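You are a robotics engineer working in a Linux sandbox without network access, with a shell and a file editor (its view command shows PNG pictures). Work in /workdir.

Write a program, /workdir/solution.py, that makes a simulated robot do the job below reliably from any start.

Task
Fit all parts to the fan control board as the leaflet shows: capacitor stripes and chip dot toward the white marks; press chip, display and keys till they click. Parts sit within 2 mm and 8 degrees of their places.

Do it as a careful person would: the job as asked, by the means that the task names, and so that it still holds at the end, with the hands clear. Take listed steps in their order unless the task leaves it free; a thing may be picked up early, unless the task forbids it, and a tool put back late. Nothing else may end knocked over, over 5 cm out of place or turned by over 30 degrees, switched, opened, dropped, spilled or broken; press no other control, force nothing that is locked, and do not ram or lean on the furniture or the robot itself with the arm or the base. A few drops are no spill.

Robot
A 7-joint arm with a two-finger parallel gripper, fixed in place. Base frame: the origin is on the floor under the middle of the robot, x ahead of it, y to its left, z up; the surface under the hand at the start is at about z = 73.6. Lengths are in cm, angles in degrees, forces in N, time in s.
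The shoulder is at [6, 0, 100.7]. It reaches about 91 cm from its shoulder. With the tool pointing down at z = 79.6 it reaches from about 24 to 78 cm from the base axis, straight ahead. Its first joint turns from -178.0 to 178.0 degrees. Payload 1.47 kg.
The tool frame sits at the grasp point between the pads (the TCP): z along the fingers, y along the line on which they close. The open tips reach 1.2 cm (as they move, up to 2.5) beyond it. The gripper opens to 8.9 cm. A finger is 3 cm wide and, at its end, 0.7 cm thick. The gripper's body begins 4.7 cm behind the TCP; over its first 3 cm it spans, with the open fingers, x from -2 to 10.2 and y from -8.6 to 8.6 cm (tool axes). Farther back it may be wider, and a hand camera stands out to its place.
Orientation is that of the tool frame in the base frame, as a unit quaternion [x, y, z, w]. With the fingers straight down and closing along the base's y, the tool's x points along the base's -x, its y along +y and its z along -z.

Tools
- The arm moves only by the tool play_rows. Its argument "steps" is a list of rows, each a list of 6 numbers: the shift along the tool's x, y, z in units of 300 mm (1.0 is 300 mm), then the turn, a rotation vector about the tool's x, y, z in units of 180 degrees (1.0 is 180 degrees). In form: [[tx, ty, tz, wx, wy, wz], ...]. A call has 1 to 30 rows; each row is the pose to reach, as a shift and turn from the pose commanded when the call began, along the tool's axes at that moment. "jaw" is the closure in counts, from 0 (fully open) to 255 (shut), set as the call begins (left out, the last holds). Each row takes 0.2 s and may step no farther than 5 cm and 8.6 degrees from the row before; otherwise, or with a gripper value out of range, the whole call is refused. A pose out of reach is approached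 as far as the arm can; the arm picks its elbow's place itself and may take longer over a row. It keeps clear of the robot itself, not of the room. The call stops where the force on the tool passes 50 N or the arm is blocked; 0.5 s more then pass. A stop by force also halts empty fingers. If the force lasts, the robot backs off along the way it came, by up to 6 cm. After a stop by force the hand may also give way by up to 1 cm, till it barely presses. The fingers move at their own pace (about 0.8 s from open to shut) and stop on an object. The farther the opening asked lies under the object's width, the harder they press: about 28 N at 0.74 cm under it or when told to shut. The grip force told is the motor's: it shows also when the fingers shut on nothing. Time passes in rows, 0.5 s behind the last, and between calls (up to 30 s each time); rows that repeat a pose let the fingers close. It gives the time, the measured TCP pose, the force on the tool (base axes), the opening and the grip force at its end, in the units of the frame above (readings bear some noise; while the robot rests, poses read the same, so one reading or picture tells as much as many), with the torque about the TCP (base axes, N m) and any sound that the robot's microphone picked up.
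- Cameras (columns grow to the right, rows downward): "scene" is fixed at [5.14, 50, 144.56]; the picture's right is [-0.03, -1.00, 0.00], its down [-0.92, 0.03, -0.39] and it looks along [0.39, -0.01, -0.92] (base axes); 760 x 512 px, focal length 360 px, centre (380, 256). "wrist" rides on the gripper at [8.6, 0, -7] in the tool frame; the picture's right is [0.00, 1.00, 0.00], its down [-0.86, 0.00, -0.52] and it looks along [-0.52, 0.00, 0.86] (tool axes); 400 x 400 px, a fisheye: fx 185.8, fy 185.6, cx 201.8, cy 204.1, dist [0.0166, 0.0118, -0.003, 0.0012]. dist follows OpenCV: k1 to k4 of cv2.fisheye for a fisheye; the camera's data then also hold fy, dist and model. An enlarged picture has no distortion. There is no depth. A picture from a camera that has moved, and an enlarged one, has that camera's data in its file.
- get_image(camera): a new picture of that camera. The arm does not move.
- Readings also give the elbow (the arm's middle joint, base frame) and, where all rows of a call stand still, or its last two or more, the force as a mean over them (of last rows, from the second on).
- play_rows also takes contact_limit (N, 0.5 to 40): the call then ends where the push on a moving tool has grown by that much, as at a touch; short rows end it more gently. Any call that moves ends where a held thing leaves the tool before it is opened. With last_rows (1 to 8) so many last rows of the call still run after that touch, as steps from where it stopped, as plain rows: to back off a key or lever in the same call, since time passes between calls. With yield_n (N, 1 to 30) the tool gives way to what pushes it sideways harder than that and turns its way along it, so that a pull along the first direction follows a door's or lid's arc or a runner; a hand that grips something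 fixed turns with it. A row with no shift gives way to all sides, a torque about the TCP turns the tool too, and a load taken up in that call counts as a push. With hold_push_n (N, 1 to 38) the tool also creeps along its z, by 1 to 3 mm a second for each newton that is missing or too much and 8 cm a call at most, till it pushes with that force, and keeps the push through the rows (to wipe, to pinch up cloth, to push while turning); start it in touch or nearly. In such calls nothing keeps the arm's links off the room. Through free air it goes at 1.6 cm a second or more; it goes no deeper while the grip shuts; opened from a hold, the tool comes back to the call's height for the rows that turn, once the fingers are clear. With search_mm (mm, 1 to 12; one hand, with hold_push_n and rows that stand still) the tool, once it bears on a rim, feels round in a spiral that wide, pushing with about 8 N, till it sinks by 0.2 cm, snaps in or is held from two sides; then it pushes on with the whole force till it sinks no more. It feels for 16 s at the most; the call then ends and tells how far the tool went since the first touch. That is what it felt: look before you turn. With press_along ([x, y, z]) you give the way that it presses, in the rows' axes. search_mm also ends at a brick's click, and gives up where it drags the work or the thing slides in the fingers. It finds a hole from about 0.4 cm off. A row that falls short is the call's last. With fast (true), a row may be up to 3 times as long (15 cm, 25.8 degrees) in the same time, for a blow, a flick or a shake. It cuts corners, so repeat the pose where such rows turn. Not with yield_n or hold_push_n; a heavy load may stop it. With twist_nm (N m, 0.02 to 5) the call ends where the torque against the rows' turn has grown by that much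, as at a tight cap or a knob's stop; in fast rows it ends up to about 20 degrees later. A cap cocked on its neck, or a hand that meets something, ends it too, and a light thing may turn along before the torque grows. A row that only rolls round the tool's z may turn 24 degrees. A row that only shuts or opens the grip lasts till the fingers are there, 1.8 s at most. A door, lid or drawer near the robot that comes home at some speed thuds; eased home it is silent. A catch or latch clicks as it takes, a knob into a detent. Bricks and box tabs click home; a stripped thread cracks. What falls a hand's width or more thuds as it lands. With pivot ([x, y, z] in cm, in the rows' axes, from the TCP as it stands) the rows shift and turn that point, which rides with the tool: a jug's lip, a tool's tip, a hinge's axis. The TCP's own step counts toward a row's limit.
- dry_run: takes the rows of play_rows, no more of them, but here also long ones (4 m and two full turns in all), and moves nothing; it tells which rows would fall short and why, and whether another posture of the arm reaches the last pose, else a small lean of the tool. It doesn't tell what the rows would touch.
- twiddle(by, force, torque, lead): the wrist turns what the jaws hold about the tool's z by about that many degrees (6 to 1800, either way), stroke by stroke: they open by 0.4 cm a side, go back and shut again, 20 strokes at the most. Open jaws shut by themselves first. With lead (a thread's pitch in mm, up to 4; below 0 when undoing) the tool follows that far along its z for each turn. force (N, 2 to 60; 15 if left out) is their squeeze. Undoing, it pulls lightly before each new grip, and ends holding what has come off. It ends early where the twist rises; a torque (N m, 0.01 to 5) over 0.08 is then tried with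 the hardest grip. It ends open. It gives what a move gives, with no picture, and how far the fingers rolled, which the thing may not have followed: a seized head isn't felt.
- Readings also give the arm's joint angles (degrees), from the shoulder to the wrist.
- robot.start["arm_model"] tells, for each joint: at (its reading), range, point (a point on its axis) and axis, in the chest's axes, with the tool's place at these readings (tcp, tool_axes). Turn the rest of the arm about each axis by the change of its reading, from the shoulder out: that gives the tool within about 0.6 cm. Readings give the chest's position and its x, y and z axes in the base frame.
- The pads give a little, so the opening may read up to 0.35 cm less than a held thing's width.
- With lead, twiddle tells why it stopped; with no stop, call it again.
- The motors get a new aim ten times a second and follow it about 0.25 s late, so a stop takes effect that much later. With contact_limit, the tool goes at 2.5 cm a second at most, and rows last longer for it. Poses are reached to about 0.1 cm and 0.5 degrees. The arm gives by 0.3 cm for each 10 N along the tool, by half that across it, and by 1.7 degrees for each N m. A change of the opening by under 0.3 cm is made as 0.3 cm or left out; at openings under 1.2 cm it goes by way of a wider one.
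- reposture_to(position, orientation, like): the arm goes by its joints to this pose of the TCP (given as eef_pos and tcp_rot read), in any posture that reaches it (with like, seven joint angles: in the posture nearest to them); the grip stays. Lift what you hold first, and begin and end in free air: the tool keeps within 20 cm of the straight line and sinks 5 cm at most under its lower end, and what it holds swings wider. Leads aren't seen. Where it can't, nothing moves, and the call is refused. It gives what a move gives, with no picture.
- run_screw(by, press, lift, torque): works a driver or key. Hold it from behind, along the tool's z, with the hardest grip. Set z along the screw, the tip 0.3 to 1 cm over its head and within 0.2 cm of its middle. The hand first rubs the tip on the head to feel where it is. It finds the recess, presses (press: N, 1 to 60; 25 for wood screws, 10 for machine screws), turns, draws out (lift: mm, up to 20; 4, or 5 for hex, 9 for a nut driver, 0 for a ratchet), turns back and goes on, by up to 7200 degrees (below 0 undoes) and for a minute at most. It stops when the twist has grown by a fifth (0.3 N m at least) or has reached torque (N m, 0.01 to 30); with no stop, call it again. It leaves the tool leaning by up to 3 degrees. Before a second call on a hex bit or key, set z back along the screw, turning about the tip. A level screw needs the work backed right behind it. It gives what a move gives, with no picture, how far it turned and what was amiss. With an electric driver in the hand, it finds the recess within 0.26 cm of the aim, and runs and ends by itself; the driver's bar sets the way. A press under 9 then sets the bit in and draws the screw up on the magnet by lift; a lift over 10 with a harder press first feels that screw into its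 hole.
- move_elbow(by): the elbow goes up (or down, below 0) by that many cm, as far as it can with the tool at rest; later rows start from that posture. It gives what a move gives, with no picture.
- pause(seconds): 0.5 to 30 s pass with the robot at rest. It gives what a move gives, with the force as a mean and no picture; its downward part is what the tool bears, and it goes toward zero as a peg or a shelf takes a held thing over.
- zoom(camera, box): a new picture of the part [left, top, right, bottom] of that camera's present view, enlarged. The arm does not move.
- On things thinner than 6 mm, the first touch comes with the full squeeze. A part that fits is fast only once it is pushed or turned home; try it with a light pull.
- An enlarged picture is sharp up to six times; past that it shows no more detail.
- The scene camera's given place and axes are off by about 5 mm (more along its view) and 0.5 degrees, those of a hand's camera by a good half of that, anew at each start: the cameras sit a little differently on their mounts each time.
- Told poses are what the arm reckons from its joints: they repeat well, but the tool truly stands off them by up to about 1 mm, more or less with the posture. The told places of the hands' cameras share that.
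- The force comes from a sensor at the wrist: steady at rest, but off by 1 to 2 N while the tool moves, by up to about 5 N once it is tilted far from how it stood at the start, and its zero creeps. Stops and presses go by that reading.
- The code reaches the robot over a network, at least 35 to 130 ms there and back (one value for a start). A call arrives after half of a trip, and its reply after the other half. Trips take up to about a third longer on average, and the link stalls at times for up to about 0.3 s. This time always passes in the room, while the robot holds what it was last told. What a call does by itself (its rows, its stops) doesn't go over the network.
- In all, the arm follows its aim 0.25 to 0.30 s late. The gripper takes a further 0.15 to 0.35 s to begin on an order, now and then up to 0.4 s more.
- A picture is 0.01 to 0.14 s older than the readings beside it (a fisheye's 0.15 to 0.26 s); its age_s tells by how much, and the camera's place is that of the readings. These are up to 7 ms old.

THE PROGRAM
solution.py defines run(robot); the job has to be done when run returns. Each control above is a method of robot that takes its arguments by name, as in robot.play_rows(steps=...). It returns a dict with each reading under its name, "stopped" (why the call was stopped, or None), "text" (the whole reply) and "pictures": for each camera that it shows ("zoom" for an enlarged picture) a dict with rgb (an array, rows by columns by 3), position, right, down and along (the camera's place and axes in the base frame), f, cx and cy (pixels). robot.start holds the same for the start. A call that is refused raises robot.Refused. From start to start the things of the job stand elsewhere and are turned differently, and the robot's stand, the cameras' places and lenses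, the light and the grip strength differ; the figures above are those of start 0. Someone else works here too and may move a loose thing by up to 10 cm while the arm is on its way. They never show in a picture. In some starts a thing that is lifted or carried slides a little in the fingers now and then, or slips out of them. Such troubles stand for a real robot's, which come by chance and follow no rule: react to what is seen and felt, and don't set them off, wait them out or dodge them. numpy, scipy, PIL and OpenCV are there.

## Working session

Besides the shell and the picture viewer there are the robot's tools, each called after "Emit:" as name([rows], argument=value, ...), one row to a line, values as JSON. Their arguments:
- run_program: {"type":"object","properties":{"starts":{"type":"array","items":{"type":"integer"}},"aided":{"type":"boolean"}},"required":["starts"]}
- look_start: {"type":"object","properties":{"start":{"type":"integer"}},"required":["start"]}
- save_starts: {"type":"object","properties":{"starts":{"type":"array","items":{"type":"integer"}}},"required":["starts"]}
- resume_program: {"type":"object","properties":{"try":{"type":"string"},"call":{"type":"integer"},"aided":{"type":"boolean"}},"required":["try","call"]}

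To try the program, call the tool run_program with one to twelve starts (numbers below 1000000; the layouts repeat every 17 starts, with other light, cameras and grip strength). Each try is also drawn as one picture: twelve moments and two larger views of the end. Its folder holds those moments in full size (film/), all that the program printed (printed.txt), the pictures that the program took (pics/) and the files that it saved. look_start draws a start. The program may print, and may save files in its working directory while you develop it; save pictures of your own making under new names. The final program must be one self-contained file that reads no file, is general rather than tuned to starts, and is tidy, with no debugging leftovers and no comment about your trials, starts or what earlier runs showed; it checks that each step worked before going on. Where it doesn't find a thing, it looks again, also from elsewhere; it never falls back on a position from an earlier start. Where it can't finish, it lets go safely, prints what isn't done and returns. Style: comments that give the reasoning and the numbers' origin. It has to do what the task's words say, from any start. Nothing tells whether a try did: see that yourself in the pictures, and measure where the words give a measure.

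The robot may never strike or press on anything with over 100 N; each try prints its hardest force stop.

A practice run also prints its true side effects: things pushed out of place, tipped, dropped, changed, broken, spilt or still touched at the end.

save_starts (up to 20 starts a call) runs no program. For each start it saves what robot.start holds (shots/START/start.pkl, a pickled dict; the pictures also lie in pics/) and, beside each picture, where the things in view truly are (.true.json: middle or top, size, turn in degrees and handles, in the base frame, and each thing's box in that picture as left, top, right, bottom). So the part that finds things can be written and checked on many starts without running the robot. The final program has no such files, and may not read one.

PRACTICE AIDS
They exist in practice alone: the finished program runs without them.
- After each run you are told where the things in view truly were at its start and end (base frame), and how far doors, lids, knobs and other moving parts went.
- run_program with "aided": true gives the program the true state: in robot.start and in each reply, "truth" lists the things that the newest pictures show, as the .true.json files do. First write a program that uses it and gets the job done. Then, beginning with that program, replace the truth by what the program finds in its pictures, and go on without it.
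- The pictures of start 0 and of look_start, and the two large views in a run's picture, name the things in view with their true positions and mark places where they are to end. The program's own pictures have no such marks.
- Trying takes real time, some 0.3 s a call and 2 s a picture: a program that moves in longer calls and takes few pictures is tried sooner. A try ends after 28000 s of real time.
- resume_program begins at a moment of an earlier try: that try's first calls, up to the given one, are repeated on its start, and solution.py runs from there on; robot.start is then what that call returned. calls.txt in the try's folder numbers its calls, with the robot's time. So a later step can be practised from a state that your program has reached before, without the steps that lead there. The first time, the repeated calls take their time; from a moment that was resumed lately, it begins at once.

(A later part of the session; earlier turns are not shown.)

Emit:
run_program(starts=[5,10,11,12,13,29,22,27,28,30], aided=true)

```text
start 5: the program ran to its end; ended at 166 s after 131 calls; force stops 0; side effects: cb buzzer is still touched; picture: runs/026_start5/film.png
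truly, at the start (base frame, cm): fan control board middle [35.6, 41.3, 75.8], turned -48.0 degrees; round buzzer middle [18.2, 67.1, 75.7], turned -166.0 degrees; terminal strip middle [9.7, 59.6, 75.7], turned -42.0 degrees; blue relay middle [13.3, 63.7, 75.8], turned -42.0 degrees; blue relay middle [17.2, 60.2, 75.8], turned -42.0 degrees; blue relay middle [21.2, 56.7, 75.8], turned -42.0 degrees; small purple capacitor middle [56.5, 25.4, 76.0], turned 138.0 degrees; small purple capacitor middle [60.5, 21.9, 76.0], turned -42.0 degrees; tall brown capacitor middle [31.9, 26.0, 74.6], turned -82.0 degrees; tall brown capacitor middle [52.5, 29.0, 76.3], turned 138.0 degrees; yellow filter capacitor middle [6.6, 73.9, 74.4], turned -104.0 degrees; copper choke middle [8.6, 44.8, 74.6], turned 39.0 degrees; finned board cooler middle [69.7, 21.4, 74.6], turned -31.0 degrees; grey motor capacitor middle [50.5, 0.4, 74.5], turned 74.0 degrees; small transformer middle [-1.9, 61.6, 75.5], turned 76.0 degrees; long chip middle [17.6, 52.6, 75.3], turned -42.0 degrees
truly, at the end (base frame, cm): fan control board middle [35.6, 41.3, 75.8], turned -48.0 degrees; round buzzer middle [18.5, 66.8, 81.8], turned -154.0 degrees; terminal strip middle [10.0, 59.3, 75.7], turned -38.0 degrees; blue relay middle [13.4, 63.6, 75.8], turned -38.0 degrees; blue relay middle [17.4, 60.3, 75.8], turned -38.0 degrees; blue relay middle [21.6, 57.0, 75.8], turned -38.0 degrees; small purple capacitor middle [56.5, 25.4, 76.0], turned 138.0 degrees; small purple capacitor middle [60.5, 21.9, 76.0], turned -42.0 degrees; tall brown capacitor middle [31.9, 26.0, 74.6], turned -82.0 degrees; tall brown capacitor middle [52.5, 29.0, 76.3], turned 138.0 degrees; yellow filter capacitor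 middle [6.6, 73.9, 74.4], turned -104.0 degrees; copper choke middle [8.6, 44.8, 74.6], turned 39.0 degrees; finned board cooler middle [69.7, 21.4, 74.6], turned -31.0 degrees; grey motor capacitor middle [50.5, 0.4, 74.5], turned 74.0 degrees; small transformer middle [-1.9, 61.6, 75.5], turned 76.0 degrees; red key cap middle [65.7, 26.6, 75.8], turned 66.0 degrees
CRASH

start 10: the program ran to its end; ended at 179 s after 129 calls; force stops 0; side effects: cb small can is still touched; cb key is still touched; picture: runs/026_start10/film.png
truly, at the start (base frame, cm): fan control board middle [37.2, 45.8, 75.9], turned -46.0 degrees; round buzzer middle [1.5, 71.4, 74.7], turned -166.0 degrees; terminal strip middle [12.2, 65.9, 75.8], turned -45.0 degrees; blue relay middle [16.0, 69.7, 75.9], turned -45.0 degrees; blue relay middle [19.7, 65.9, 75.9], turned -45.0 degrees; blue relay middle [23.4, 62.1, 75.9], turned -45.0 degrees; small purple capacitor middle [55.2, 30.0, 76.1], turned -79.0 degrees; small purple capacitor middle [60.3, 24.8, 76.1], turned -45.0 degrees; tall brown capacitor middle [38.9, 26.2, 74.7], turned -96.0 degrees; tall brown capacitor middle [52.8, 32.4, 76.4], turned 135.0 degrees; yellow filter capacitor middle [24.4, 81.3, 74.5], turned 50.0 degrees; copper choke middle [14.6, 76.8, 74.7], turned -174.0 degrees; finned board cooler middle [63.1, 11.9, 74.7], turned 121.0 degrees; grey motor capacitor middle [44.4, 13.6, 74.6], turned -149.0 degrees; small transformer middle [8.4, 52.5, 75.6], turned -125.0 degrees; long chip middle [19.6, 58.3, 75.4], turned -45.0 degrees
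truly, at the end (base frame, cm): fan control board middle [37.2, 45.8, 75.9], turned -46.0 degrees; round buzzer middle [1.5, 71.4, 74.7], turned -166.0 degrees; terminal strip middle [12.2, 65.9, 75.8], turned -45.0 degrees; blue relay middle [16.0, 69.7, 75.9], turned -45.0 degrees; blue relay middle [19.7, 65.9, 75.9], turned -45.0 degrees; blue relay middle [23.4, 62.1, 75.9], turned -45.0 degrees; small purple capacitor middle [55.4, 29.5, 82.1], turned -88.0 degrees; small purple capacitor middle [59.7, 24.7, 76.1], turned -48.0 degrees; tall brown capacitor middle [39.0, 28.0, 74.7], turned 85.0 degrees; tall brown capacitor middle [52.7, 32.6, 76.4], turned 132.0 degrees; yellow filter capacitor middle [24.4, 81.3, 74.5], turned 50.0 degrees; copper choke middle [14.6, 76.8, 74.7], turned -174.0 degrees; finned board cooler middle [63.1, 11.9, 74.7], turned 121.0 degrees; grey motor capacitor middle [44.4, 13.6, 74.6], turned -149.0 degrees; small transformer middle [8.4, 52.5, 75.6], turned -125.0 degrees; long chip middle [19.6, 58.3, 75.4], turned -45.0 degrees
CRASH

start 11: the program ran to its end; ended at 203 s after 154 calls; force stops 0; side effects: none; picture: runs/026_start11/film.png
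truly, at the start (base frame, cm): fan control board middle [39.4, 49.1, 76.1], turned -45.0 degrees; round buzzer middle [23.6, 76.8, 75.8], turned -135.0 degrees; terminal strip middle [15.3, 69.5, 76.0], turned -45.0 degrees; blue relay middle [19.1, 73.3, 76.0], turned -45.0 degrees; blue relay middle [22.8, 69.5, 76.0], turned -45.0 degrees; blue relay middle [26.6, 65.8, 76.0], turned -45.0 degrees; small purple capacitor middle [59.8, 32.4, 76.2], turned 135.0 degrees; small purple capacitor middle [63.6, 28.7, 76.2], turned -45.0 degrees; tall brown capacitor middle [54.7, 41.2, 74.9], turned 40.0 degrees; tall brown capacitor middle [56.1, 36.2, 76.5], turned 135.0 degrees; yellow filter capacitor middle [6.2, 78.4, 74.6], turned 106.0 degrees; copper choke middle [34.4, 66.0, 74.9], turned 83.0 degrees; finned board cooler middle [37.7, 26.3, 74.9], turned -58.0 degrees; grey motor capacitor middle [44.0, 32.6, 74.8], turned -46.0 degrees; small transformer middle [2.2, 72.2, 75.7], turned 17.0 degrees; long chip middle [22.8, 62.0, 75.5], turned -45.0 degrees
truly, at the end (base frame, cm): fan control board middle [39.4, 49.1, 76.1], turned -45.0 degrees; round buzzer middle [24.5, 79.2, 75.8], turned -122.0 degrees; blue relay middle [20.8, 74.7, 76.0], turned -32.0 degrees; blue relay middle [25.3, 71.9, 76.0], turned -32.0 degrees; blue relay middle [29.8, 69.1, 76.0], turned -32.0 degrees; small purple capacitor middle [59.8, 32.4, 76.2], turned 135.0 degrees; small purple capacitor middle [63.6, 28.7, 76.2], turned -45.0 degrees; tall brown capacitor middle [54.7, 41.2, 74.9], turned 40.0 degrees; tall brown capacitor middle [56.1, 36.2, 76.5], turned 135.0 degrees; yellow filter capacitor middle [6.2, 78.4, 74.6], turned 106.0 degrees; copper choke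 middle [34.4, 66.0, 74.9], turned 83.0 degrees; finned board cooler middle [37.7, 26.3, 74.9], turned -58.0 degrees; grey motor capacitor middle [44.0, 32.6, 74.8], turned -46.0 degrees; small transformer middle [2.2, 72.2, 75.7], turned 17.0 degrees; long chip middle [26.9, 64.6, 75.5], turned -32.0 degrees; two-digit display middle [22.4, 67.4, 75.7], turned -32.0 degrees
buzzer: it slipped out of the fingers
buzzer: it slipped out of the fingers
CRASH

start 12: the program ran to its end; ended at 266 s after 196 calls; force stops 0; side effects: cb buzzer is still touched; picture: runs/026_start12/film.png
truly, at the start (base frame, cm): fan control board middle [52.6, 8.4, 76.2], turned -96.0 degrees; round buzzer middle [56.6, 43.3, 75.9], turned 112.0 degrees; terminal strip middle [45.9, 39.7, 76.1], turned -87.0 degrees; blue relay middle [51.3, 39.9, 76.1], turned -87.0 degrees; blue relay middle [51.6, 34.7, 76.1], turned -87.0 degrees; blue relay middle [51.9, 29.4, 76.1], turned -87.0 degrees; small purple capacitor middle [54.2, -17.7, 76.3], turned 93.0 degrees; small purple capacitor middle [54.5, -23.0, 76.3], turned -87.0 degrees; tall brown capacitor middle [54.9, -30.6, 75.0], turned -28.0 degrees; tall brown capacitor middle [54.0, -12.4, 76.6], turned 93.0 degrees; yellow filter capacitor middle [57.3, 29.0, 76.4], turned 25.0 degrees; copper choke middle [51.6, 48.0, 75.0], turned 86.0 degrees; finned board cooler middle [70.8, -21.1, 75.0], turned -28.0 degrees; grey motor capacitor middle [45.9, -32.1, 74.9], turned 148.0 degrees; small transformer middle [64.0, 39.5, 75.8], turned -152.0 degrees; long chip middle [46.5, 29.1, 75.6], turned -87.0 degrees
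truly, at the end (base frame, cm): fan control board middle [52.6, 8.4, 76.2], turned -96.0 degrees; round buzzer middle [56.4, 42.0, 81.8], turned 142.0 degrees; terminal strip middle [45.8, 39.5, 76.1], turned -87.0 degrees; blue relay middle [51.2, 39.8, 76.1], turned -87.0 degrees; blue relay middle [51.4, 34.5, 76.1], turned -87.0 degrees; blue relay middle [51.7, 29.2, 76.1], turned -87.0 degrees; small purple capacitor middle [54.2, -17.7, 76.3], turned 93.0 degrees; tall brown capacitor middle [54.9, -30.6, 75.0], turned -28.0 degrees; tall brown capacitor middle [54.0, -12.4, 76.6], turned 93.0 degrees; yellow filter capacitor middle [57.1, 28.8, 76.4], turned 25.0 degrees; copper choke middle [51.6, 48.0, 75.0], turned 86.0 degrees; finned board cooler middle [70.8, -21.1, 75.0], turned -28.0 degrees; grey motor capacitor middle [45.9, -32.1, 74.9], turned 148.0 degrees; small transformer middle [64.0, 39.5, 75.8], turned -152.0 degrees; long chip middle [46.3, 28.9, 75.6], turned -87.0 degrees; two-digit display middle [46.1, 34.2, 75.8], turned -87.0 degrees
buzzer: it sticks in the foam
CRASH

start 13: the program ran to its end; ended at 179 s after 129 calls; force stops 0; side effects: cb small can is still touched; picture: runs/026_start13/film.png
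truly, at the start (base frame, cm): fan control board middle [47.1, 2.3, 76.9], turned -104.0 degrees; round buzzer middle [38.4, 42.8, 75.6], turned -99.0 degrees; terminal strip middle [42.5, 34.5, 76.8], turned -92.0 degrees; blue relay middle [47.9, 34.3, 76.8], turned -92.0 degrees; blue relay middle [47.8, 29.0, 76.8], turned -92.0 degrees; blue relay middle [47.6, 23.7, 76.8], turned -92.0 degrees; small purple capacitor middle [46.1, -21.5, 77.0], turned -58.0 degrees; small purple capacitor middle [45.9, -28.7, 77.0], turned -92.0 degrees; tall brown capacitor middle [39.0, -33.4, 75.7], turned -3.0 degrees; tall brown capacitor middle [46.2, -18.1, 77.3], turned 88.0 degrees; yellow filter capacitor middle [60.3, 34.5, 75.4], turned -74.0 degrees; copper choke middle [43.0, 42.4, 75.6], turned 86.0 degrees; finned board cooler middle [51.2, -35.8, 75.7], turned -30.0 degrees; grey motor capacitor middle [31.6, -2.9, 75.6], turned -19.0 degrees; small transformer middle [55.3, 43.1, 76.5], turned -16.0 degrees; long chip middle [42.2, 23.9, 76.3], turned -92.0 degrees
truly, at the end (base frame, cm): fan control board middle [47.1, 2.3, 76.9], turned -104.0 degrees; round buzzer middle [38.4, 42.8, 75.6], turned -99.0 degrees; terminal strip middle [42.5, 34.5, 76.8], turned -92.0 degrees; blue relay middle [47.9, 34.3, 76.8], turned -92.0 degrees; blue relay middle [47.8, 29.0, 76.8], turned -92.0 degrees; blue relay middle [47.6, 23.7, 76.8], turned -92.0 degrees; small purple capacitor middle [46.6, -22.3, 83.1], turned -45.0 degrees; small purple capacitor middle [47.0, -28.9, 77.0], turned -88.0 degrees; tall brown capacitor middle [38.9, -34.1, 75.6], turned 2.0 degrees; tall brown capacitor middle [46.6, -18.3, 77.3], turned 92.0 degrees; yellow filter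 capacitor middle [60.3, 34.5, 75.4], turned -74.0 degrees; copper choke middle [43.0, 42.4, 75.6], turned 86.0 degrees; finned board cooler middle [51.2, -35.8, 75.7], turned -30.0 degrees; grey motor capacitor middle [31.6, -2.9, 75.6], turned -19.0 degrees; small transformer middle [55.3, 43.1, 76.5], turned -16.0 degrees; long chip middle [42.2, 23.9, 76.3], turned -92.0 degrees
CRASH

start 29: the program ran to its end; ended at 153 s after 121 calls; force stops 0; side effects: cb filter is still touched; picture: runs/026_start29/film.png
truly, at the start (base frame, cm): fan control board middle [52.6, 8.4, 76.1], turned -96.0 degrees; round buzzer middle [56.6, 43.3, 75.8], turned 112.0 degrees; terminal strip middle [45.9, 39.7, 76.0], turned -87.0 degrees; blue relay middle [51.3, 40.0, 76.0], turned -87.0 degrees; blue relay middle [51.6, 34.7, 76.0], turned -87.0 degrees; blue relay middle [51.9, 29.4, 76.0], turned -87.0 degrees; small purple capacitor middle [54.3, -17.7, 76.3], turned 93.0 degrees; small purple capacitor middle [54.5, -23.0, 76.3], turned -87.0 degrees; tall brown capacitor middle [54.9, -30.6, 74.9], turned -28.0 degrees; tall brown capacitor middle [54.0, -12.4, 76.6], turned 93.0 degrees; yellow filter capacitor middle [57.3, 29.0, 76.3], turned 25.0 degrees; copper choke middle [51.6, 48.0, 74.9], turned 86.0 degrees; finned board cooler middle [70.8, -21.1, 74.9], turned -28.0 degrees; grey motor capacitor middle [45.9, -32.1, 74.8], turned 148.0 degrees; small transformer middle [64.0, 39.5, 75.8], turned -152.0 degrees; long chip middle [46.5, 29.1, 75.6], turned -87.0 degrees
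truly, at the end (base frame, cm): fan control board middle [52.6, 8.4, 76.1], turned -96.0 degrees; round buzzer middle [56.8, 43.4, 76.1], turned 110.0 degrees; terminal strip middle [46.1, 39.8, 76.0], turned -87.0 degrees; blue relay middle [51.5, 40.0, 76.0], turned -87.0 degrees; blue relay middle [51.7, 34.7, 76.0], turned -87.0 degrees; blue relay middle [52.0, 29.4, 76.0], turned -87.0 degrees; small purple capacitor middle [54.3, -17.7, 76.3], turned 93.0 degrees; small purple capacitor middle [54.5, -23.0, 76.3], turned -87.0 degrees; tall brown capacitor middle [54.9, -30.6, 74.9], turned -28.0 degrees; tall brown capacitor middle [54.0, -12.4, 76.6], turned 93.0 degrees; yellow filter capacitor middle [57.0, 29.7, 82.0], turned 24.0 degrees; copper choke middle [51.6, 48.0, 74.9], turned 86.0 degrees; finned board cooler middle [70.8, -21.1, 74.9], turned -28.0 degrees; grey motor capacitor middle [45.9, -32.1, 74.8], turned 148.0 degrees; small transformer middle [64.0, 39.5, 75.8], turned -152.0 degrees; long chip middle [46.6, 29.2, 75.6], turned -87.0 degrees
CRASH

start 22: the program ran to its end; ended at 169 s after 131 calls; force stops 0; side effects: cb buzzer is still touched; picture: runs/026_start22/film.png
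truly, at the start (base frame, cm): fan control board middle [35.6, 41.3, 75.3], turned -48.0 degrees; round buzzer middle [18.2, 67.1, 75.2], turned -166.0 degrees; terminal strip middle [9.7, 59.6, 75.2], turned -42.0 degrees; blue relay middle [13.3, 63.7, 75.3], turned -42.0 degrees; blue relay middle [17.2, 60.2, 75.3], turned -42.0 degrees; blue relay middle [21.2, 56.7, 75.3], turned -42.0 degrees; small purple capacitor middle [56.5, 25.4, 75.5], turned 138.0 degrees; small purple capacitor middle [60.5, 21.9, 75.5], turned -42.0 degrees; tall brown capacitor middle [31.9, 26.0, 74.1], turned -82.0 degrees; tall brown capacitor middle [52.5, 29.0, 75.8], turned 138.0 degrees; yellow filter capacitor middle [6.6, 73.9, 73.9], turned -104.0 degrees; copper choke middle [8.6, 44.8, 74.1], turned 39.0 degrees; finned board cooler middle [69.7, 21.4, 74.1], turned -31.0 degrees; grey motor capacitor middle [50.5, 0.4, 74.0], turned 74.0 degrees; small transformer middle [-1.9, 61.6, 75.0], turned 76.0 degrees; long chip middle [17.6, 52.6, 74.8], turned -42.0 degrees
truly, at the end (base frame, cm): fan control board middle [35.6, 41.3, 75.3], turned -48.0 degrees; round buzzer middle [17.9, 66.7, 81.1], turned -180.0 degrees; terminal strip middle [9.1, 60.7, 75.2], turned -48.0 degrees; blue relay middle [13.1, 64.3, 75.3], turned -48.0 degrees; blue relay middle [16.6, 60.4, 75.3], turned -48.0 degrees; blue relay middle [20.1, 56.4, 75.3], turned -48.0 degrees; small purple capacitor middle [56.5, 25.4, 75.5], turned 138.0 degrees; small purple capacitor middle [60.5, 21.9, 75.5], turned -42.0 degrees; tall brown capacitor middle [31.9, 26.0, 74.1], turned -82.0 degrees; tall brown capacitor middle [52.5, 29.0, 75.8], turned 138.0 degrees; yellow filter capacitor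 middle [6.6, 73.9, 73.9], turned -104.0 degrees; copper choke middle [8.6, 44.8, 74.1], turned 39.0 degrees; finned board cooler middle [69.7, 21.4, 74.1], turned -31.0 degrees; grey motor capacitor middle [50.5, 0.4, 74.0], turned 74.0 degrees; small transformer middle [-1.9, 61.6, 75.0], turned 76.0 degrees; long chip middle [16.2, 52.7, 74.8], turned -48.0 degrees
CRASH

start 27: the program ran to its end; ended at 171 s after 129 calls; force stops 0; side effects: cb small can is still touched; picture: runs/026_start27/film.png
truly, at the start (base frame, cm): fan control board middle [37.2, 45.8, 76.4], turned -46.0 degrees; round buzzer middle [1.5, 71.4, 75.2], turned -166.0 degrees; terminal strip middle [12.2, 65.9, 76.3], turned -45.0 degrees; blue relay middle [16.0, 69.7, 76.4], turned -45.0 degrees; blue relay middle [19.7, 65.9, 76.4], turned -45.0 degrees; blue relay middle [23.4, 62.1, 76.4], turned -45.0 degrees; small purple capacitor middle [55.2, 30.0, 76.6], turned -79.0 degrees; small purple capacitor middle [60.3, 24.8, 76.6], turned -45.0 degrees; tall brown capacitor middle [38.9, 26.2, 75.2], turned -96.0 degrees; tall brown capacitor middle [52.8, 32.4, 76.9], turned 135.0 degrees; yellow filter capacitor middle [24.4, 81.3, 75.0], turned 50.0 degrees; copper choke middle [14.6, 76.8, 75.2], turned -174.0 degrees; finned board cooler middle [63.1, 11.9, 75.2], turned 121.0 degrees; grey motor capacitor middle [44.4, 13.6, 75.1], turned -149.0 degrees; small transformer middle [8.4, 52.5, 76.1], turned -125.0 degrees; long chip middle [19.6, 58.3, 75.9], turned -45.0 degrees
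truly, at the end (base frame, cm): fan control board middle [37.2, 45.8, 76.4], turned -46.0 degrees; round buzzer middle [1.5, 71.4, 75.2], turned -166.0 degrees; terminal strip middle [12.2, 65.9, 76.3], turned -45.0 degrees; blue relay middle [16.0, 69.7, 76.4], turned -45.0 degrees; blue relay middle [19.7, 65.9, 76.4], turned -45.0 degrees; blue relay middle [23.4, 62.1, 76.4], turned -45.0 degrees; small purple capacitor middle [54.5, 29.3, 82.6], turned -62.0 degrees; small purple capacitor middle [61.6, 26.6, 76.6], turned -28.0 degrees; tall brown capacitor middle [38.9, 26.2, 75.2], turned -96.0 degrees; tall brown capacitor middle [52.3, 31.4, 76.9], turned 153.0 degrees; yellow filter capacitor middle [24.4, 81.3, 75.0], turned 50.0 degrees; copper choke middle [14.6, 76.8, 75.2], turned -174.0 degrees; finned board cooler middle [63.1, 11.9, 75.2], turned 121.0 degrees; grey motor capacitor middle [44.4, 13.6, 75.1], turned -149.0 degrees; small transformer middle [8.4, 52.5, 76.1], turned -125.0 degrees; long chip middle [19.6, 58.3, 75.9], turned -45.0 degrees
CRASH

start 28: the program ran to its end; ended at 258 s after 198 calls; force stops 0; side effects: none; picture: runs/026_start28/film.png
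truly, at the start (base frame, cm): fan control board middle [39.4, 49.1, 76.1], turned -45.0 degrees; round buzzer middle [23.6, 76.8, 75.8], turned -135.0 degrees; terminal strip middle [15.3, 69.5, 76.0], turned -45.0 degrees; blue relay middle [19.1, 73.3, 76.0], turned -45.0 degrees; blue relay middle [22.8, 69.5, 76.0], turned -45.0 degrees; blue relay middle [26.6, 65.8, 76.0], turned -45.0 degrees; small purple capacitor middle [59.8, 32.4, 76.2], turned 135.0 degrees; small purple capacitor middle [63.6, 28.7, 76.2], turned -45.0 degrees; tall brown capacitor middle [54.7, 41.2, 74.9], turned 40.0 degrees; tall brown capacitor middle [56.1, 36.2, 76.5], turned 135.0 degrees; yellow filter capacitor middle [6.2, 78.4, 74.6], turned 106.0 degrees; copper choke middle [34.4, 66.0, 74.8], turned 83.0 degrees; finned board cooler middle [37.7, 26.3, 74.9], turned -58.0 degrees; grey motor capacitor middle [44.0, 32.6, 74.8], turned -46.0 degrees; small transformer middle [2.2, 72.2, 75.7], turned 17.0 degrees; long chip middle [22.8, 62.0, 75.5], turned -45.0 degrees
truly, at the end (base frame, cm): fan control board middle [39.4, 49.0, 76.1], turned -45.0 degrees; round buzzer middle [23.6, 80.2, 75.8], turned -121.0 degrees; terminal strip middle [17.5, 70.9, 76.0], turned -31.0 degrees; blue relay middle [20.3, 75.5, 76.0], turned -31.0 degrees; blue relay middle [24.9, 72.8, 76.0], turned -31.0 degrees; blue relay middle [29.4, 70.1, 76.0], turned -31.0 degrees; small purple capacitor middle [59.8, 32.4, 76.2], turned 135.0 degrees; small purple capacitor middle [63.6, 28.7, 76.2], turned -45.0 degrees; tall brown capacitor middle [54.7, 41.2, 74.9], turned 40.0 degrees; tall brown capacitor middle [56.1, 36.2, 76.5], turned 135.0 degrees; yellow filter capacitor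 middle [6.2, 78.4, 74.6], turned 106.0 degrees; copper choke middle [34.4, 66.0, 74.8], turned 83.0 degrees; finned board cooler middle [37.7, 26.3, 74.9], turned -58.0 degrees; grey motor capacitor middle [44.0, 32.6, 74.8], turned -46.0 degrees; long chip middle [26.5, 65.6, 75.5], turned -31.0 degrees; two-digit display middle [22.1, 68.2, 75.7], turned -31.0 degrees
buzzer: it slipped out of the fingers
buzzer: it slipped out of the fingers
CRASH

start 30: the program ran to its end; ended at 175 s after 129 calls; force stops 0; side effects: cb small can is still touched; picture: runs/026_start30/film.png
truly, at the start (base frame, cm): fan control board middle [47.1, 2.3, 75.4], turned -104.0 degrees; round buzzer middle [38.4, 42.8, 74.1], turned -99.0 degrees; terminal strip middle [42.5, 34.5, 75.3], turned -92.0 degrees; blue relay middle [47.9, 34.3, 75.3], turned -92.0 degrees; blue relay middle [47.8, 29.0, 75.3], turned -92.0 degrees; blue relay middle [47.6, 23.7, 75.3], turned -92.0 degrees; small purple capacitor middle [46.1, -21.5, 75.6], turned -58.0 degrees; small purple capacitor middle [45.9, -28.7, 75.6], turned -92.0 degrees; tall brown capacitor middle [39.0, -33.4, 74.2], turned -3.0 degrees; tall brown capacitor middle [46.2, -18.1, 75.9], turned 88.0 degrees; yellow filter capacitor middle [60.3, 34.5, 74.0], turned -74.0 degrees; copper choke middle [43.0, 42.4, 74.2], turned 86.0 degrees; finned board cooler middle [51.2, -35.8, 74.2], turned -30.0 degrees; grey motor capacitor middle [31.6, -2.9, 74.1], turned -19.0 degrees; small transformer middle [55.3, 43.1, 75.1], turned -16.0 degrees; long chip middle [42.2, 23.9, 74.9], turned -92.0 degrees
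truly, at the end (base frame, cm): fan control board middle [47.1, 2.3, 75.4], turned -104.0 degrees; round buzzer middle [38.4, 42.8, 74.1], turned -99.0 degrees; terminal strip middle [42.5, 34.5, 75.3], turned -92.0 degrees; blue relay middle [47.9, 34.3, 75.3], turned -92.0 degrees; blue relay middle [47.8, 29.0, 75.3], turned -92.0 degrees; blue relay middle [47.6, 23.7, 75.3], turned -92.0 degrees; small purple capacitor middle [45.2, -21.9, 81.8], turned -63.0 degrees; small purple capacitor middle [46.4, -29.2, 75.6], turned -89.0 degrees; tall brown capacitor middle [38.9, -34.3, 74.2], turned 2.0 degrees; tall brown capacitor middle [46.1, -18.6, 75.9], turned 91.0 degrees; yellow filter capacitor middle [60.3, 34.5, 74.0], turned -74.0 degrees; copper choke middle [43.0, 42.4, 74.2], turned 86.0 degrees; finned board cooler middle [51.2, -35.8, 74.2], turned -30.0 degrees; grey motor capacitor middle [31.6, -2.9, 74.1], turned -19.0 degrees; small transformer middle [55.3, 43.1, 75.1], turned -16.0 degrees; long chip middle [42.2, 23.9, 74.9], turned -92.0 degrees
CRASH
```

```bash
cd /workdir; for s in 5 22 11 28 12 10 27 13 30 29; do echo "== $s $(stat -c %y runs/026_start$s/000*.pkl runs/026_start$s/log.txt | cut -c12-19 | xargs)"; sed -n '/=====/,$p' runs/026_start$s/log.txt | grep -v '^  \|^$\|board True\|confirm\| top \|eased\|Traceback\|StopIt\| id \|end\|=====' | cut -d']' -f2- | cut -c1-110 | head -24; done
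```

```text
== 5 09:12:36 09:19:05
   plan r68 t4 -> t25 [-1.2  64.77 74.29] c1.3 w1.6 lean4/25 tip[ 0.  -0.3  0.2] y[-1. -0. -0.]
   draw False -0.11
   lever 1.81 44 [1.   0.06 0.  ]
   plan r68 t4 -> t4 [-0.98 64.77 74.32] c1.3 w1.7 lean5/5 tip[-0.6 -0.   0.8] y[-0.    1.   -0.08]
    pry [-0. -0.  5.] [-15.   1.  -4.] 17.8 1.69 T[-0.02 -0.06  0.27] tilt 0/4 
    pry [-0. -1.  5.] [-7. -0. -1.] 17.2 1.69 T[ 0.03 -0.08  0.62] tilt 8/3 
    pry [-1. -1.  8.] [-32.  -1.  -2.] 16.9 1.69 T[ 0.13 -0.1   0.54] tilt 15/11 
    pry [ 0. -2. 10.] [-7. -2.  4.] 28.0 1.69 T[ 0.11 -0.03  0.42] tilt 23/20 
    pry [-1. -1. 11.] [-9. -7.  3.] 28.3 1.69 T[ 0.11 -0.12  0.45] tilt 31/28 
    pry [0. 2. 9.] [-29. -13.   5.] 28.1 1.69 T[ 0.17 -0.11  0.4 ] tilt 39/36 
    pry [-0.  1. 10.] [-28. -14.   8.] 27.6 1.69 T[ 0.22 -0.17  0.3 ] tilt 43/40 
   draw True 0.19
   load [ 0.03 -0.01  0.4 ] [-1.  3.  0.] w 1.69 27.5 sup 0.67 T[ 0.03 -0.01  0.09] tilt 43/40 yaw -24
== 22 09:12:57 09:19:03
   plan r68 t5 -> t25 [-1.15 65.29 73.81] c1.3 w1.6 lean5/25 tip[ 0.  -0.3  0.2] y[-1. -0. -0.]
   draw False 0.05
   lever 0.65 -44 [ 0. -1.  0.]
   plan r68 t5 -> t5 [-0.85 65.23 73.84] c0.8 w1.7 lean20/20 tip[ 0.2 -0.9  0.9] y[-0.98 -0.17  0.01]
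    pry [-0. -0.  6.] [0. 3. 1.] 28.0 1.68 T[ 0.07 -0.05  0.09] tilt 4/5 
    pry [-0.  0.  7.] [-30.  28.  -5.] 27.8 1.76 T[-0.09 -0.1   0.29] tilt 3/8 
    pry [ 0. -3. 10.] [-23.  19.  -2.] 27.9 1.81 T[-0.05 -0.07  0.22] tilt 7/16 
    pry [-0. -1.  9.] [-12.   7.   1.] 28.5 1.76 T[-0.09 -0.16  0.25] tilt 18/24 
    pry [-0. -1.  9.] [-26.   6.   0.] 27.8 1.76 T[-0.11 -0.19  0.16] tilt 26/32 
    pry [ 0. -1. 11.] [-27.   8.   0.] 27.7 1.76 T[-0.13 -0.18  0.18] tilt 35/40 
    pry [-0. -0. 10.] [-21.   6.   2.] 28.3 1.76 T[-0.1  -0.22  0.21] tilt 39/44 
   draw True -0.31
   load [-0.02  0.    0.41] [-0.  2. -0.] w 1.76 28.0 sup 0.71 T[ 0.08 -0.   -0.1 ] tilt 39/43 yaw -36
== 11 09:13:19 09:20:35
   plan r79 t7 -> t31 [20.56 45.38 74.55] c2.4 w1.6 lean29/17 tip[-0.5 -1.   1.1] y[ 0.87 -0.5  -0.  ]
     play_rows heard None stopped stopped in row 1: the held thing left the tool; the commanded pose is now th
   draw True 1.15
 PRINT buzzer: it slipped out of the fingers
   plan r79 t0 -> t25 [20.04 45.3  74.59] c1.7 w1.6 lean20/5 tip[0.  0.9 0.7] y[ 1. -0.  0.]
   draw False -0.21
   lever 1.44 44 [1. 0. 0.]
   plan r79 t0 -> t0 [20.26 45.43 74.62] c1.2 w1.7 lean25/25 tip[0.4 0.4 0.8] y[ 0.77 -0.64 -0.  ]
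    pry [-0. -0.  6.] [-12.   5.  -0.] 21.7 1.67 T[0.03 0.06 0.09] tilt 0/0 y
    pry [-1. -1.  8.] [-33.  -3.  -1.] 21.5 1.72 T[ 0.17  0.11 -0.08] tilt 0/8 y
    pry [-1. -2. 10.] [-26.  -4.  -6.] 22.8 0.0 T[ 0.79  1.75 -0.46] tilt 0/16 y
     play_rows heard None stopped stopped in row 1: the held thing left the tool; the commanded pose is now th
    pry [-1. -1.  5.] [-21.  -3.  -1.] 22.8 0.0 T[0.79 1.93 0.03] tilt 0/21 y
    pry [-1. -1.  8.] [-30.  -5.  -5.] 22.0 0.0 T[ 0.82  1.93 -0.01] tilt 0/29 y
    pry [-0. -0.  9.] [-29. -10.  -6.] 22.7 0.0 T[ 0.75  1.93 -0.08] tilt 0/37 y
    pry [-1.  0.  8.] [-32.  -8.  -4.] 22.5 0.0 T[ 0.77  1.97 -0.1 ] tilt 0/41 y
   draw True 0.59
 PRINT buzzer: it slipped out of the fingers
== 28 09:12:38 09:23:43
   plan r79 t5 -> t31 [21.71 44.27 74.45] c2.5 w1.6 lean40/23 tip[-0.5 -0.9  1.3] y[-0.87  0.5   0.  ]
   draw False -0.16
   lever 1.41 -44 [-0.07 -1.    0.  ]
   plan r79 t5 -> t5 [21.46 44.31 74.54] c1.0 w1.7 lean35/35 tip[-0.4 -0.7  1.1] y[-0.87  0.5   0.  ]
    pry [-0. -1.  6.] [-22.  20.  11.] 21.4 1.68 T[0.14 0.01 0.24] tilt 0/5 
    pry [-1. -1.  9.] [-13.  18.   1.] 21.9 1.71 T[-0.03 -0.03  0.05] tilt 0/9 
    pry [-0. -2. 11.] [ 0. 10.  5.] 0.0 0.0 T[-0.23  1.14 -0.38] tilt 0/17 
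     play_rows heard None stopped stopped in row 1: the held thing left the tool; the commanded pose is now th
    pry [-0. -2.  6.] [-19.   9.  10.] 0.0 0.0 T[-0.3   1.63  0.1 ] tilt 0/22 
    pry [-1. -2.  8.] [-28.   9.  12.] 0.1 0.0 T[-0.18  1.68  0.15] tilt 0/30 
    pry [-0. -1.  9.] [-35.   8.  11.] 0.1 0.09 T[-0.18  1.79  0.09] tilt 0/38 
    pry [-1. -1.  9.] [-39.  10.   9.] 0.6 0.09 T[-0.13  1.83  0.09] tilt 0/42 
   draw True 1.12
 PRINT buzzer: it slipped out of the fingers
   plan r80 t3 -> t25 [21.49 44.08 74.49] c2.6 w1.6 lean38/24 tip[-0.8  0.8  1.1] y[0.71 0.71 0.  ]
   draw False 0.04
   lever 4.39 -44 [-0.61 -0.79 -0.  ]
   plan r80 t3 -> t3 [21.4  44.36 74.54] c1.6 w1.7 lean25/25 tip[-1.  -0.4  1.1] y[-0.34  0.94 -0.06]
    pry [-1. -0.  5.] [-2. -8.  0.] 27.8 1.68 T[ 0.06 -0.06  0.25] tilt 0/4 
    pry [-1. -1.  8.] [-12.  23.   2.] 27.6 1.71 T[-0.11  0.14  0.39] tilt 4/11 
    pry [-0.  1.  8.] [-11.  18.  -4.] 28.5 1.77 T[-0.2   0.3   0.25] tilt 8/19 
    pry [-1. -0. 10.] [-23.   2.   1.] 26.4 1.51 T[-0.05  0.55 -0.05] tilt 2/28 
     play_rows heard None stopped stopped in row 3: the held thing left the tool; the commanded pose is now th
    pry [-1.  1.  1.] [-25.   6.  -7.] 22.7 0.0 T[ 0.48  1.56 -0.06] tilt 0/36 
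== 12 09:12:59 09:23:04
   plan r67 t6 -> t25 [42.29 51.04 74.65] c1.5 w1.6 lean6/25 tip[0.  0.  0.3] y[ 1. -0.  0.]
   draw False -0.03
   lever 1.93 44 [ 0.99 -0.17  0.  ]
   plan r67 t6 -> t6 [42.44 50.8  74.69] c1.6 w1.8 lean5/5 tip[-0.6  0.7  0.5] y[ 0.77  0.64 -0.08]
    pry [-2. -0.  6.] [-1.  3. -1.] 17.7 1.68 T[ 0.07 -0.03 -0.02] tilt 3/6 y
    pry [-1. -1.  7.] [-7.  9.  0.] 18.4 1.71 T[-0.02 -0.    0.06] tilt 3/6 y
    pry [ 0. -0.  8.] [-8. 13.  2.] 18.8 1.71 T[-0.04 -0.09  0.13] tilt 9/13 y
    pry [0. 0. 8.] [-6.  6.  2.] 19.6 1.77 T[-0.05 -0.07  0.03] tilt 15/20 y
    pry [-0.  0.  9.] [-12.  14.  10.] 19.9 1.77 T[-0.02 -0.07 -0.03] tilt 20/28 y
    pry [ 0. -0. 10.] [-13.  17.  11.] 19.0 1.77 T[ 0.02 -0.03 -0.09] tilt 26/36 
    pry [-1. -1. 11.] [-19.  21.   5.] 19.5 1.77 T[ 0.04 -0.01 -0.18] tilt 29/40 
   draw False 0.03
 PRINT buzzer: it sticks in the foam
   plan r66 t31 -> seat c1.6 w1.6 lean31/0 tip[ 0.  -0.6  0.1] y[ 1. -0.  0.]
   draw False -0.01
   lever 1.03 44 [ 1. -0.  0.]
   plan r66 t31 -> t31 [42.07 50.85 74.63] c1.3 w2.1 lean0/0 tip[-0.3  0.5 -0.2] y[-0.    0.86  0.51]
    pry [-2. -1.  8.] [-2.  8.  1.] 28.1 1.95 T[ 0.05 -0.03 -0.06] tilt 23/31 
    pry [-0. -0.  7.] [-14.  15.  -1.] 27.9 1.95 T[ 0.01 -0.08 -0.01] tilt 30/38 
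    pry [1. 1. 8.] [-10.  13.   4.] 27.6 1.92 T[ 0.06 -0.01 -0.13] tilt 36/47 
    pry [0. 1. 9.] [-9. 14.  0.] 28.0 1.92 T[ 0.04  0.04 -0.12] tilt 44/55 
    pry [ 0.  1. 10.] [-10.  14.  -0.] 28.0 1.92 T[ 0.06  0.01 -0.16] tilt 52/63 
    pry [ 0.  0. 12.] [-16.  16.   2.] 27.9 1.92 T[ 0.04  0.01 -0.11] tilt 60/71 
    pry [ 1.  0. 10.] [-14.  15.   6.] 27.7 1.92 T[ 0.05  0.04 -0.18] tilt 64/75 
== 10 09:12:37 09:20:07
   plan r58 t0 -> seat c1.1 w1.2 lean5/5 tip[-0.1 -0.   0.3] y[ 0.5  -0.87 -0.  ]
   draw False -0.09
   lever 1.22 44 [ 1.   -0.04 -0.  ]
   plan r57 t0 -> t0 [69.26 14.91 74.26] c0.5 w1.2 lean10/10 tip[ 0.2 -0.3  1. ] y[ 0.87  0.5  -0.  ]
    pry [0. 0. 1.] [-0. -0. -2.] 27.6 1.23 T[0.17 0.19 0.89] tilt 0/1
    pry [-0. -0.  8.] [-12.   3.   1.] 28.2 1.23 T[0.2  0.01 0.81] tilt 7/7
    pry [1. 1. 9.] [-37.  14.  -2.] 28.1 1.23 T[ 0.15 -0.17  0.78] tilt 15/15
    pry [0. 0. 9.] [-0. 15. -4.] 27.9 1.23 T[ 0.23 -0.21  0.72] tilt 25/23
    pry [ 1.  0. 10.] [-23.   5.   5.] 27.9 1.23 T[ 0.14 -0.27  0.57] tilt 31/32
    pry [ 1. -1. 10.] [-13.  11.   6.] 27.5 1.23 T[ 0.19 -0.31  0.5 ] tilt 40/40
    pry [ 2.  1. 10.] [-29.  11.  13.] 27.5 1.23 T[ 0.28 -0.28  0.56] tilt 44/44
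   draw True -0.14
   load [0.14 0.01 0.46] [ 0.  0. -0.] w 1.23 28.0 sup 0.84 T[0.04 0.06 0.23] tilt 43/44 yaw -1
== 27 09:12:57 09:19:02
   plan r58 t0 -> seat c1.1 w1.2 lean5/5 tip[-0.  -0.   0.3] y[ 0.71 -0.71 -0.  ]
   draw False -0.05
   lever 1.12 44 [-0.05 -1.    0.  ]
   plan r58 t0 -> t0 [69.2  15.25 74.96] c0.8 w1.2 lean0/0 tip[0.3 0.2 0.7] y[ 0.5  -0.87  0.  ]
    pry [-0. -0.  5.] [ 48. -23.  -0.] 27.7 1.24 T[ 0.07 -0.17  0.24] tilt 0/0
    pry [1. 1. 7.] [-37.  35.   4.] 28.0 1.36 T[ 0.01 -0.19  0.38] tilt 3/7
    pry [1. 1. 9.] [-35.  41.   7.] 28.1 1.47 T[-0.11 -0.34  0.44] tilt 7/16
    pry [-2. -1. 11.] [-11.  33.   6.] 28.0 1.28 T[-0.15 -0.41  0.33] tilt 23/24
    pry [ 1. -0.  8.] [ 6. 27. 10.] 27.4 1.24 T[-0.2  -0.33  0.34] tilt 33/33
    pry [ 0. -0. 11.] [ 1. 31.  8.] 28.3 1.24 T[-0.21 -0.35  0.3 ] tilt 41/40
    pry [-0. -1. 10.] [-7. 36. 20.] 28.1 1.24 T[-0.26 -0.37  0.36] tilt 44/4
   draw True 1.62
   load [0.03 0.04 0.44] [ 0. 10. -0.] w 1.24 28.0 sup 0.77 T[ 0.06 -0.2   0.01] tilt 44/45 yaw 15
== 13 09:12:37 09:19:31
   plan r46 t0 -> seat c1.1 w1.2 lean0/0 tip[-0.   0.   0.3] y[0.5  0.87 0.  ]
   draw False -0.09
   lever 1.24 44 [ 1.    0.05 -0.  ]
   plan r46 t0 -> t0 [ 45.43 -41.78  75.37] c0.5 w1.2 lean10/10 tip[-0. -0.  1.] y[ 0.87 -0.5  -0.  ]
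    pry [0. 0. 1.] [-17.  14.  -2.] 27.4 1.24 T[-0.03  0.02  0.73] tilt 0/
    pry [-0.  1.  8.] [-11. -21.  -9.] 28.1 1.24 T[ 0.25 -0.08  0.72] tilt 8/
    pry [-1. -0. 10.] [-20.   5.   5.] 28.4 1.24 T[ 0.36 -0.23  0.57] tilt 16/1
    pry [-1. -0. 10.] [ -2. -22.  -6.] 27.8 1.24 T[ 0.51 -0.24  0.55] tilt 23/2
    pry [-0. -1.  8.] [-16. -11.   1.] 27.8 1.24 T[ 0.52 -0.24  0.53] tilt 32/3
    pry [1. 1. 8.] [-17.  -9.   5.] 28.0 1.24 T[ 0.53 -0.34  0.46] tilt 40/4
    pry [-1.  4. 14.] [-59.  -3.   3.] 27.8 1.24 T[ 0.53 -0.34  0.42] tilt 44/4
   draw True 0.05
   load [ 0.01 -0.06  0.23] [ 0. -3. -0.] w 1.24 28.0 sup 0.77 T[ 0.51 -0.22  0.18] tilt 44/44 yaw 4
== 30 09:13:17 09:19:02
   plan r45 t0 -> seat c1.1 w1.2 lean0/0 tip[-0.   0.   0.4] y[0.5  0.87 0.  ]
   draw False -0.57
   lever 1.32 44 [ 0.06 -1.   -0.  ]
   plan r46 t0 -> t0 [ 44.88 -41.77  73.88] c0.8 w1.2 lean0/0 tip[-0.  -0.   0.8] y[-0.5  -0.87  0.  ]
    pry [0. 0. 1.] [ 1.  8. -3.] 27.4 1.25 T[ 0.1  -0.41  0.76] tilt 0/
    pry [-1.  2. 10.] [ 0. 48. -2.] 27.9 1.31 T[-0.07 -0.42  0.69] tilt 4/
    pry [-2.  1. 10.] [-3.  7. -3.] 27.5 1.25 T[-0.27 -0.37  0.79] tilt 15/1
    pry [ 0. -0.  8.] [6. 9. 3.] 27.9 1.25 T[-0.29 -0.36  0.68] tilt 24/2
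    pry [-1. -1. 11.] [14. 19. 15.] 27.8 1.25 T[-0.33 -0.37  0.61] tilt 32/3
    pry [ 0.  1. 13.] [ 1. 37.  3.] 27.6 1.25 T[-0.43 -0.41  0.59] tilt 40/4
    pry [ 0.  0. 11.] [13. 26. 10.] 28.1 1.25 T[-0.44 -0.43  0.51] tilt 44/4
   draw True -0.22
   load [-0.2  -0.01  0.53] [-0.  1.  0.] w 1.25 28.2 sup 0.85 T[-0.17 -0.19  0.09] tilt 44/44 yaw 4
== 29 09:13:00 09:17:48
   plan r59 t0 -> seat c0.8 w1.1 lean0/0 tip[-0.   0.   0.9] y[ 0. -1. -0.]
   draw False 0.06
   lever 1.53 -44 [-0.92 -0.39 -0.  ]
   plan r59 t0 -> t0 [38.22 16.93 74.62] c0.3 w1.1 lean0/0 tip[-0.   0.   0.3] y[ 0. -1. -0.]
    pry [-2. -1.  7.] [-1. -2.  5.] 27.5 1.12 T[-0.03 -0.03 -0.04] tilt 0/0
    pry [1. 1. 7.] [-2. 41.  2.] 28.1 1.12 T[-0.02 -0.05 -0.  ] tilt 7/8
    pry [-0. -1.  8.] [21. 41.  4.] 28.1 1.15 T[-0.1   0.   -0.02] tilt 12/15
    pry [ 1. -0.  9.] [ 4. 37.  3.] 27.9 1.12 T[-0.04  0.02  0.03] tilt 22/23
    pry [-3. -1. 11.] [  6. -11.   3.] 27.7 1.09 T[-0.06 -0.02  0.02] tilt 32/32
    pry [-0.  0.  9.] [10. 15.  4.] 28.0 1.09 T[-0.09 -0.01 -0.  ] tilt 40/40
    pry [-2. -0. 11.] [ 9. 18. -4.] 27.7 1.09 T[-0.07  0.03  0.04] tilt 44/44
   draw True 0.03
   load [ 0.09  0.01 -0.04] [-0. -2.  0.] w 1.09 28.0 sup 0.68 T[0.04 0.07 0.05] tilt 44/44 yaw -0
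```

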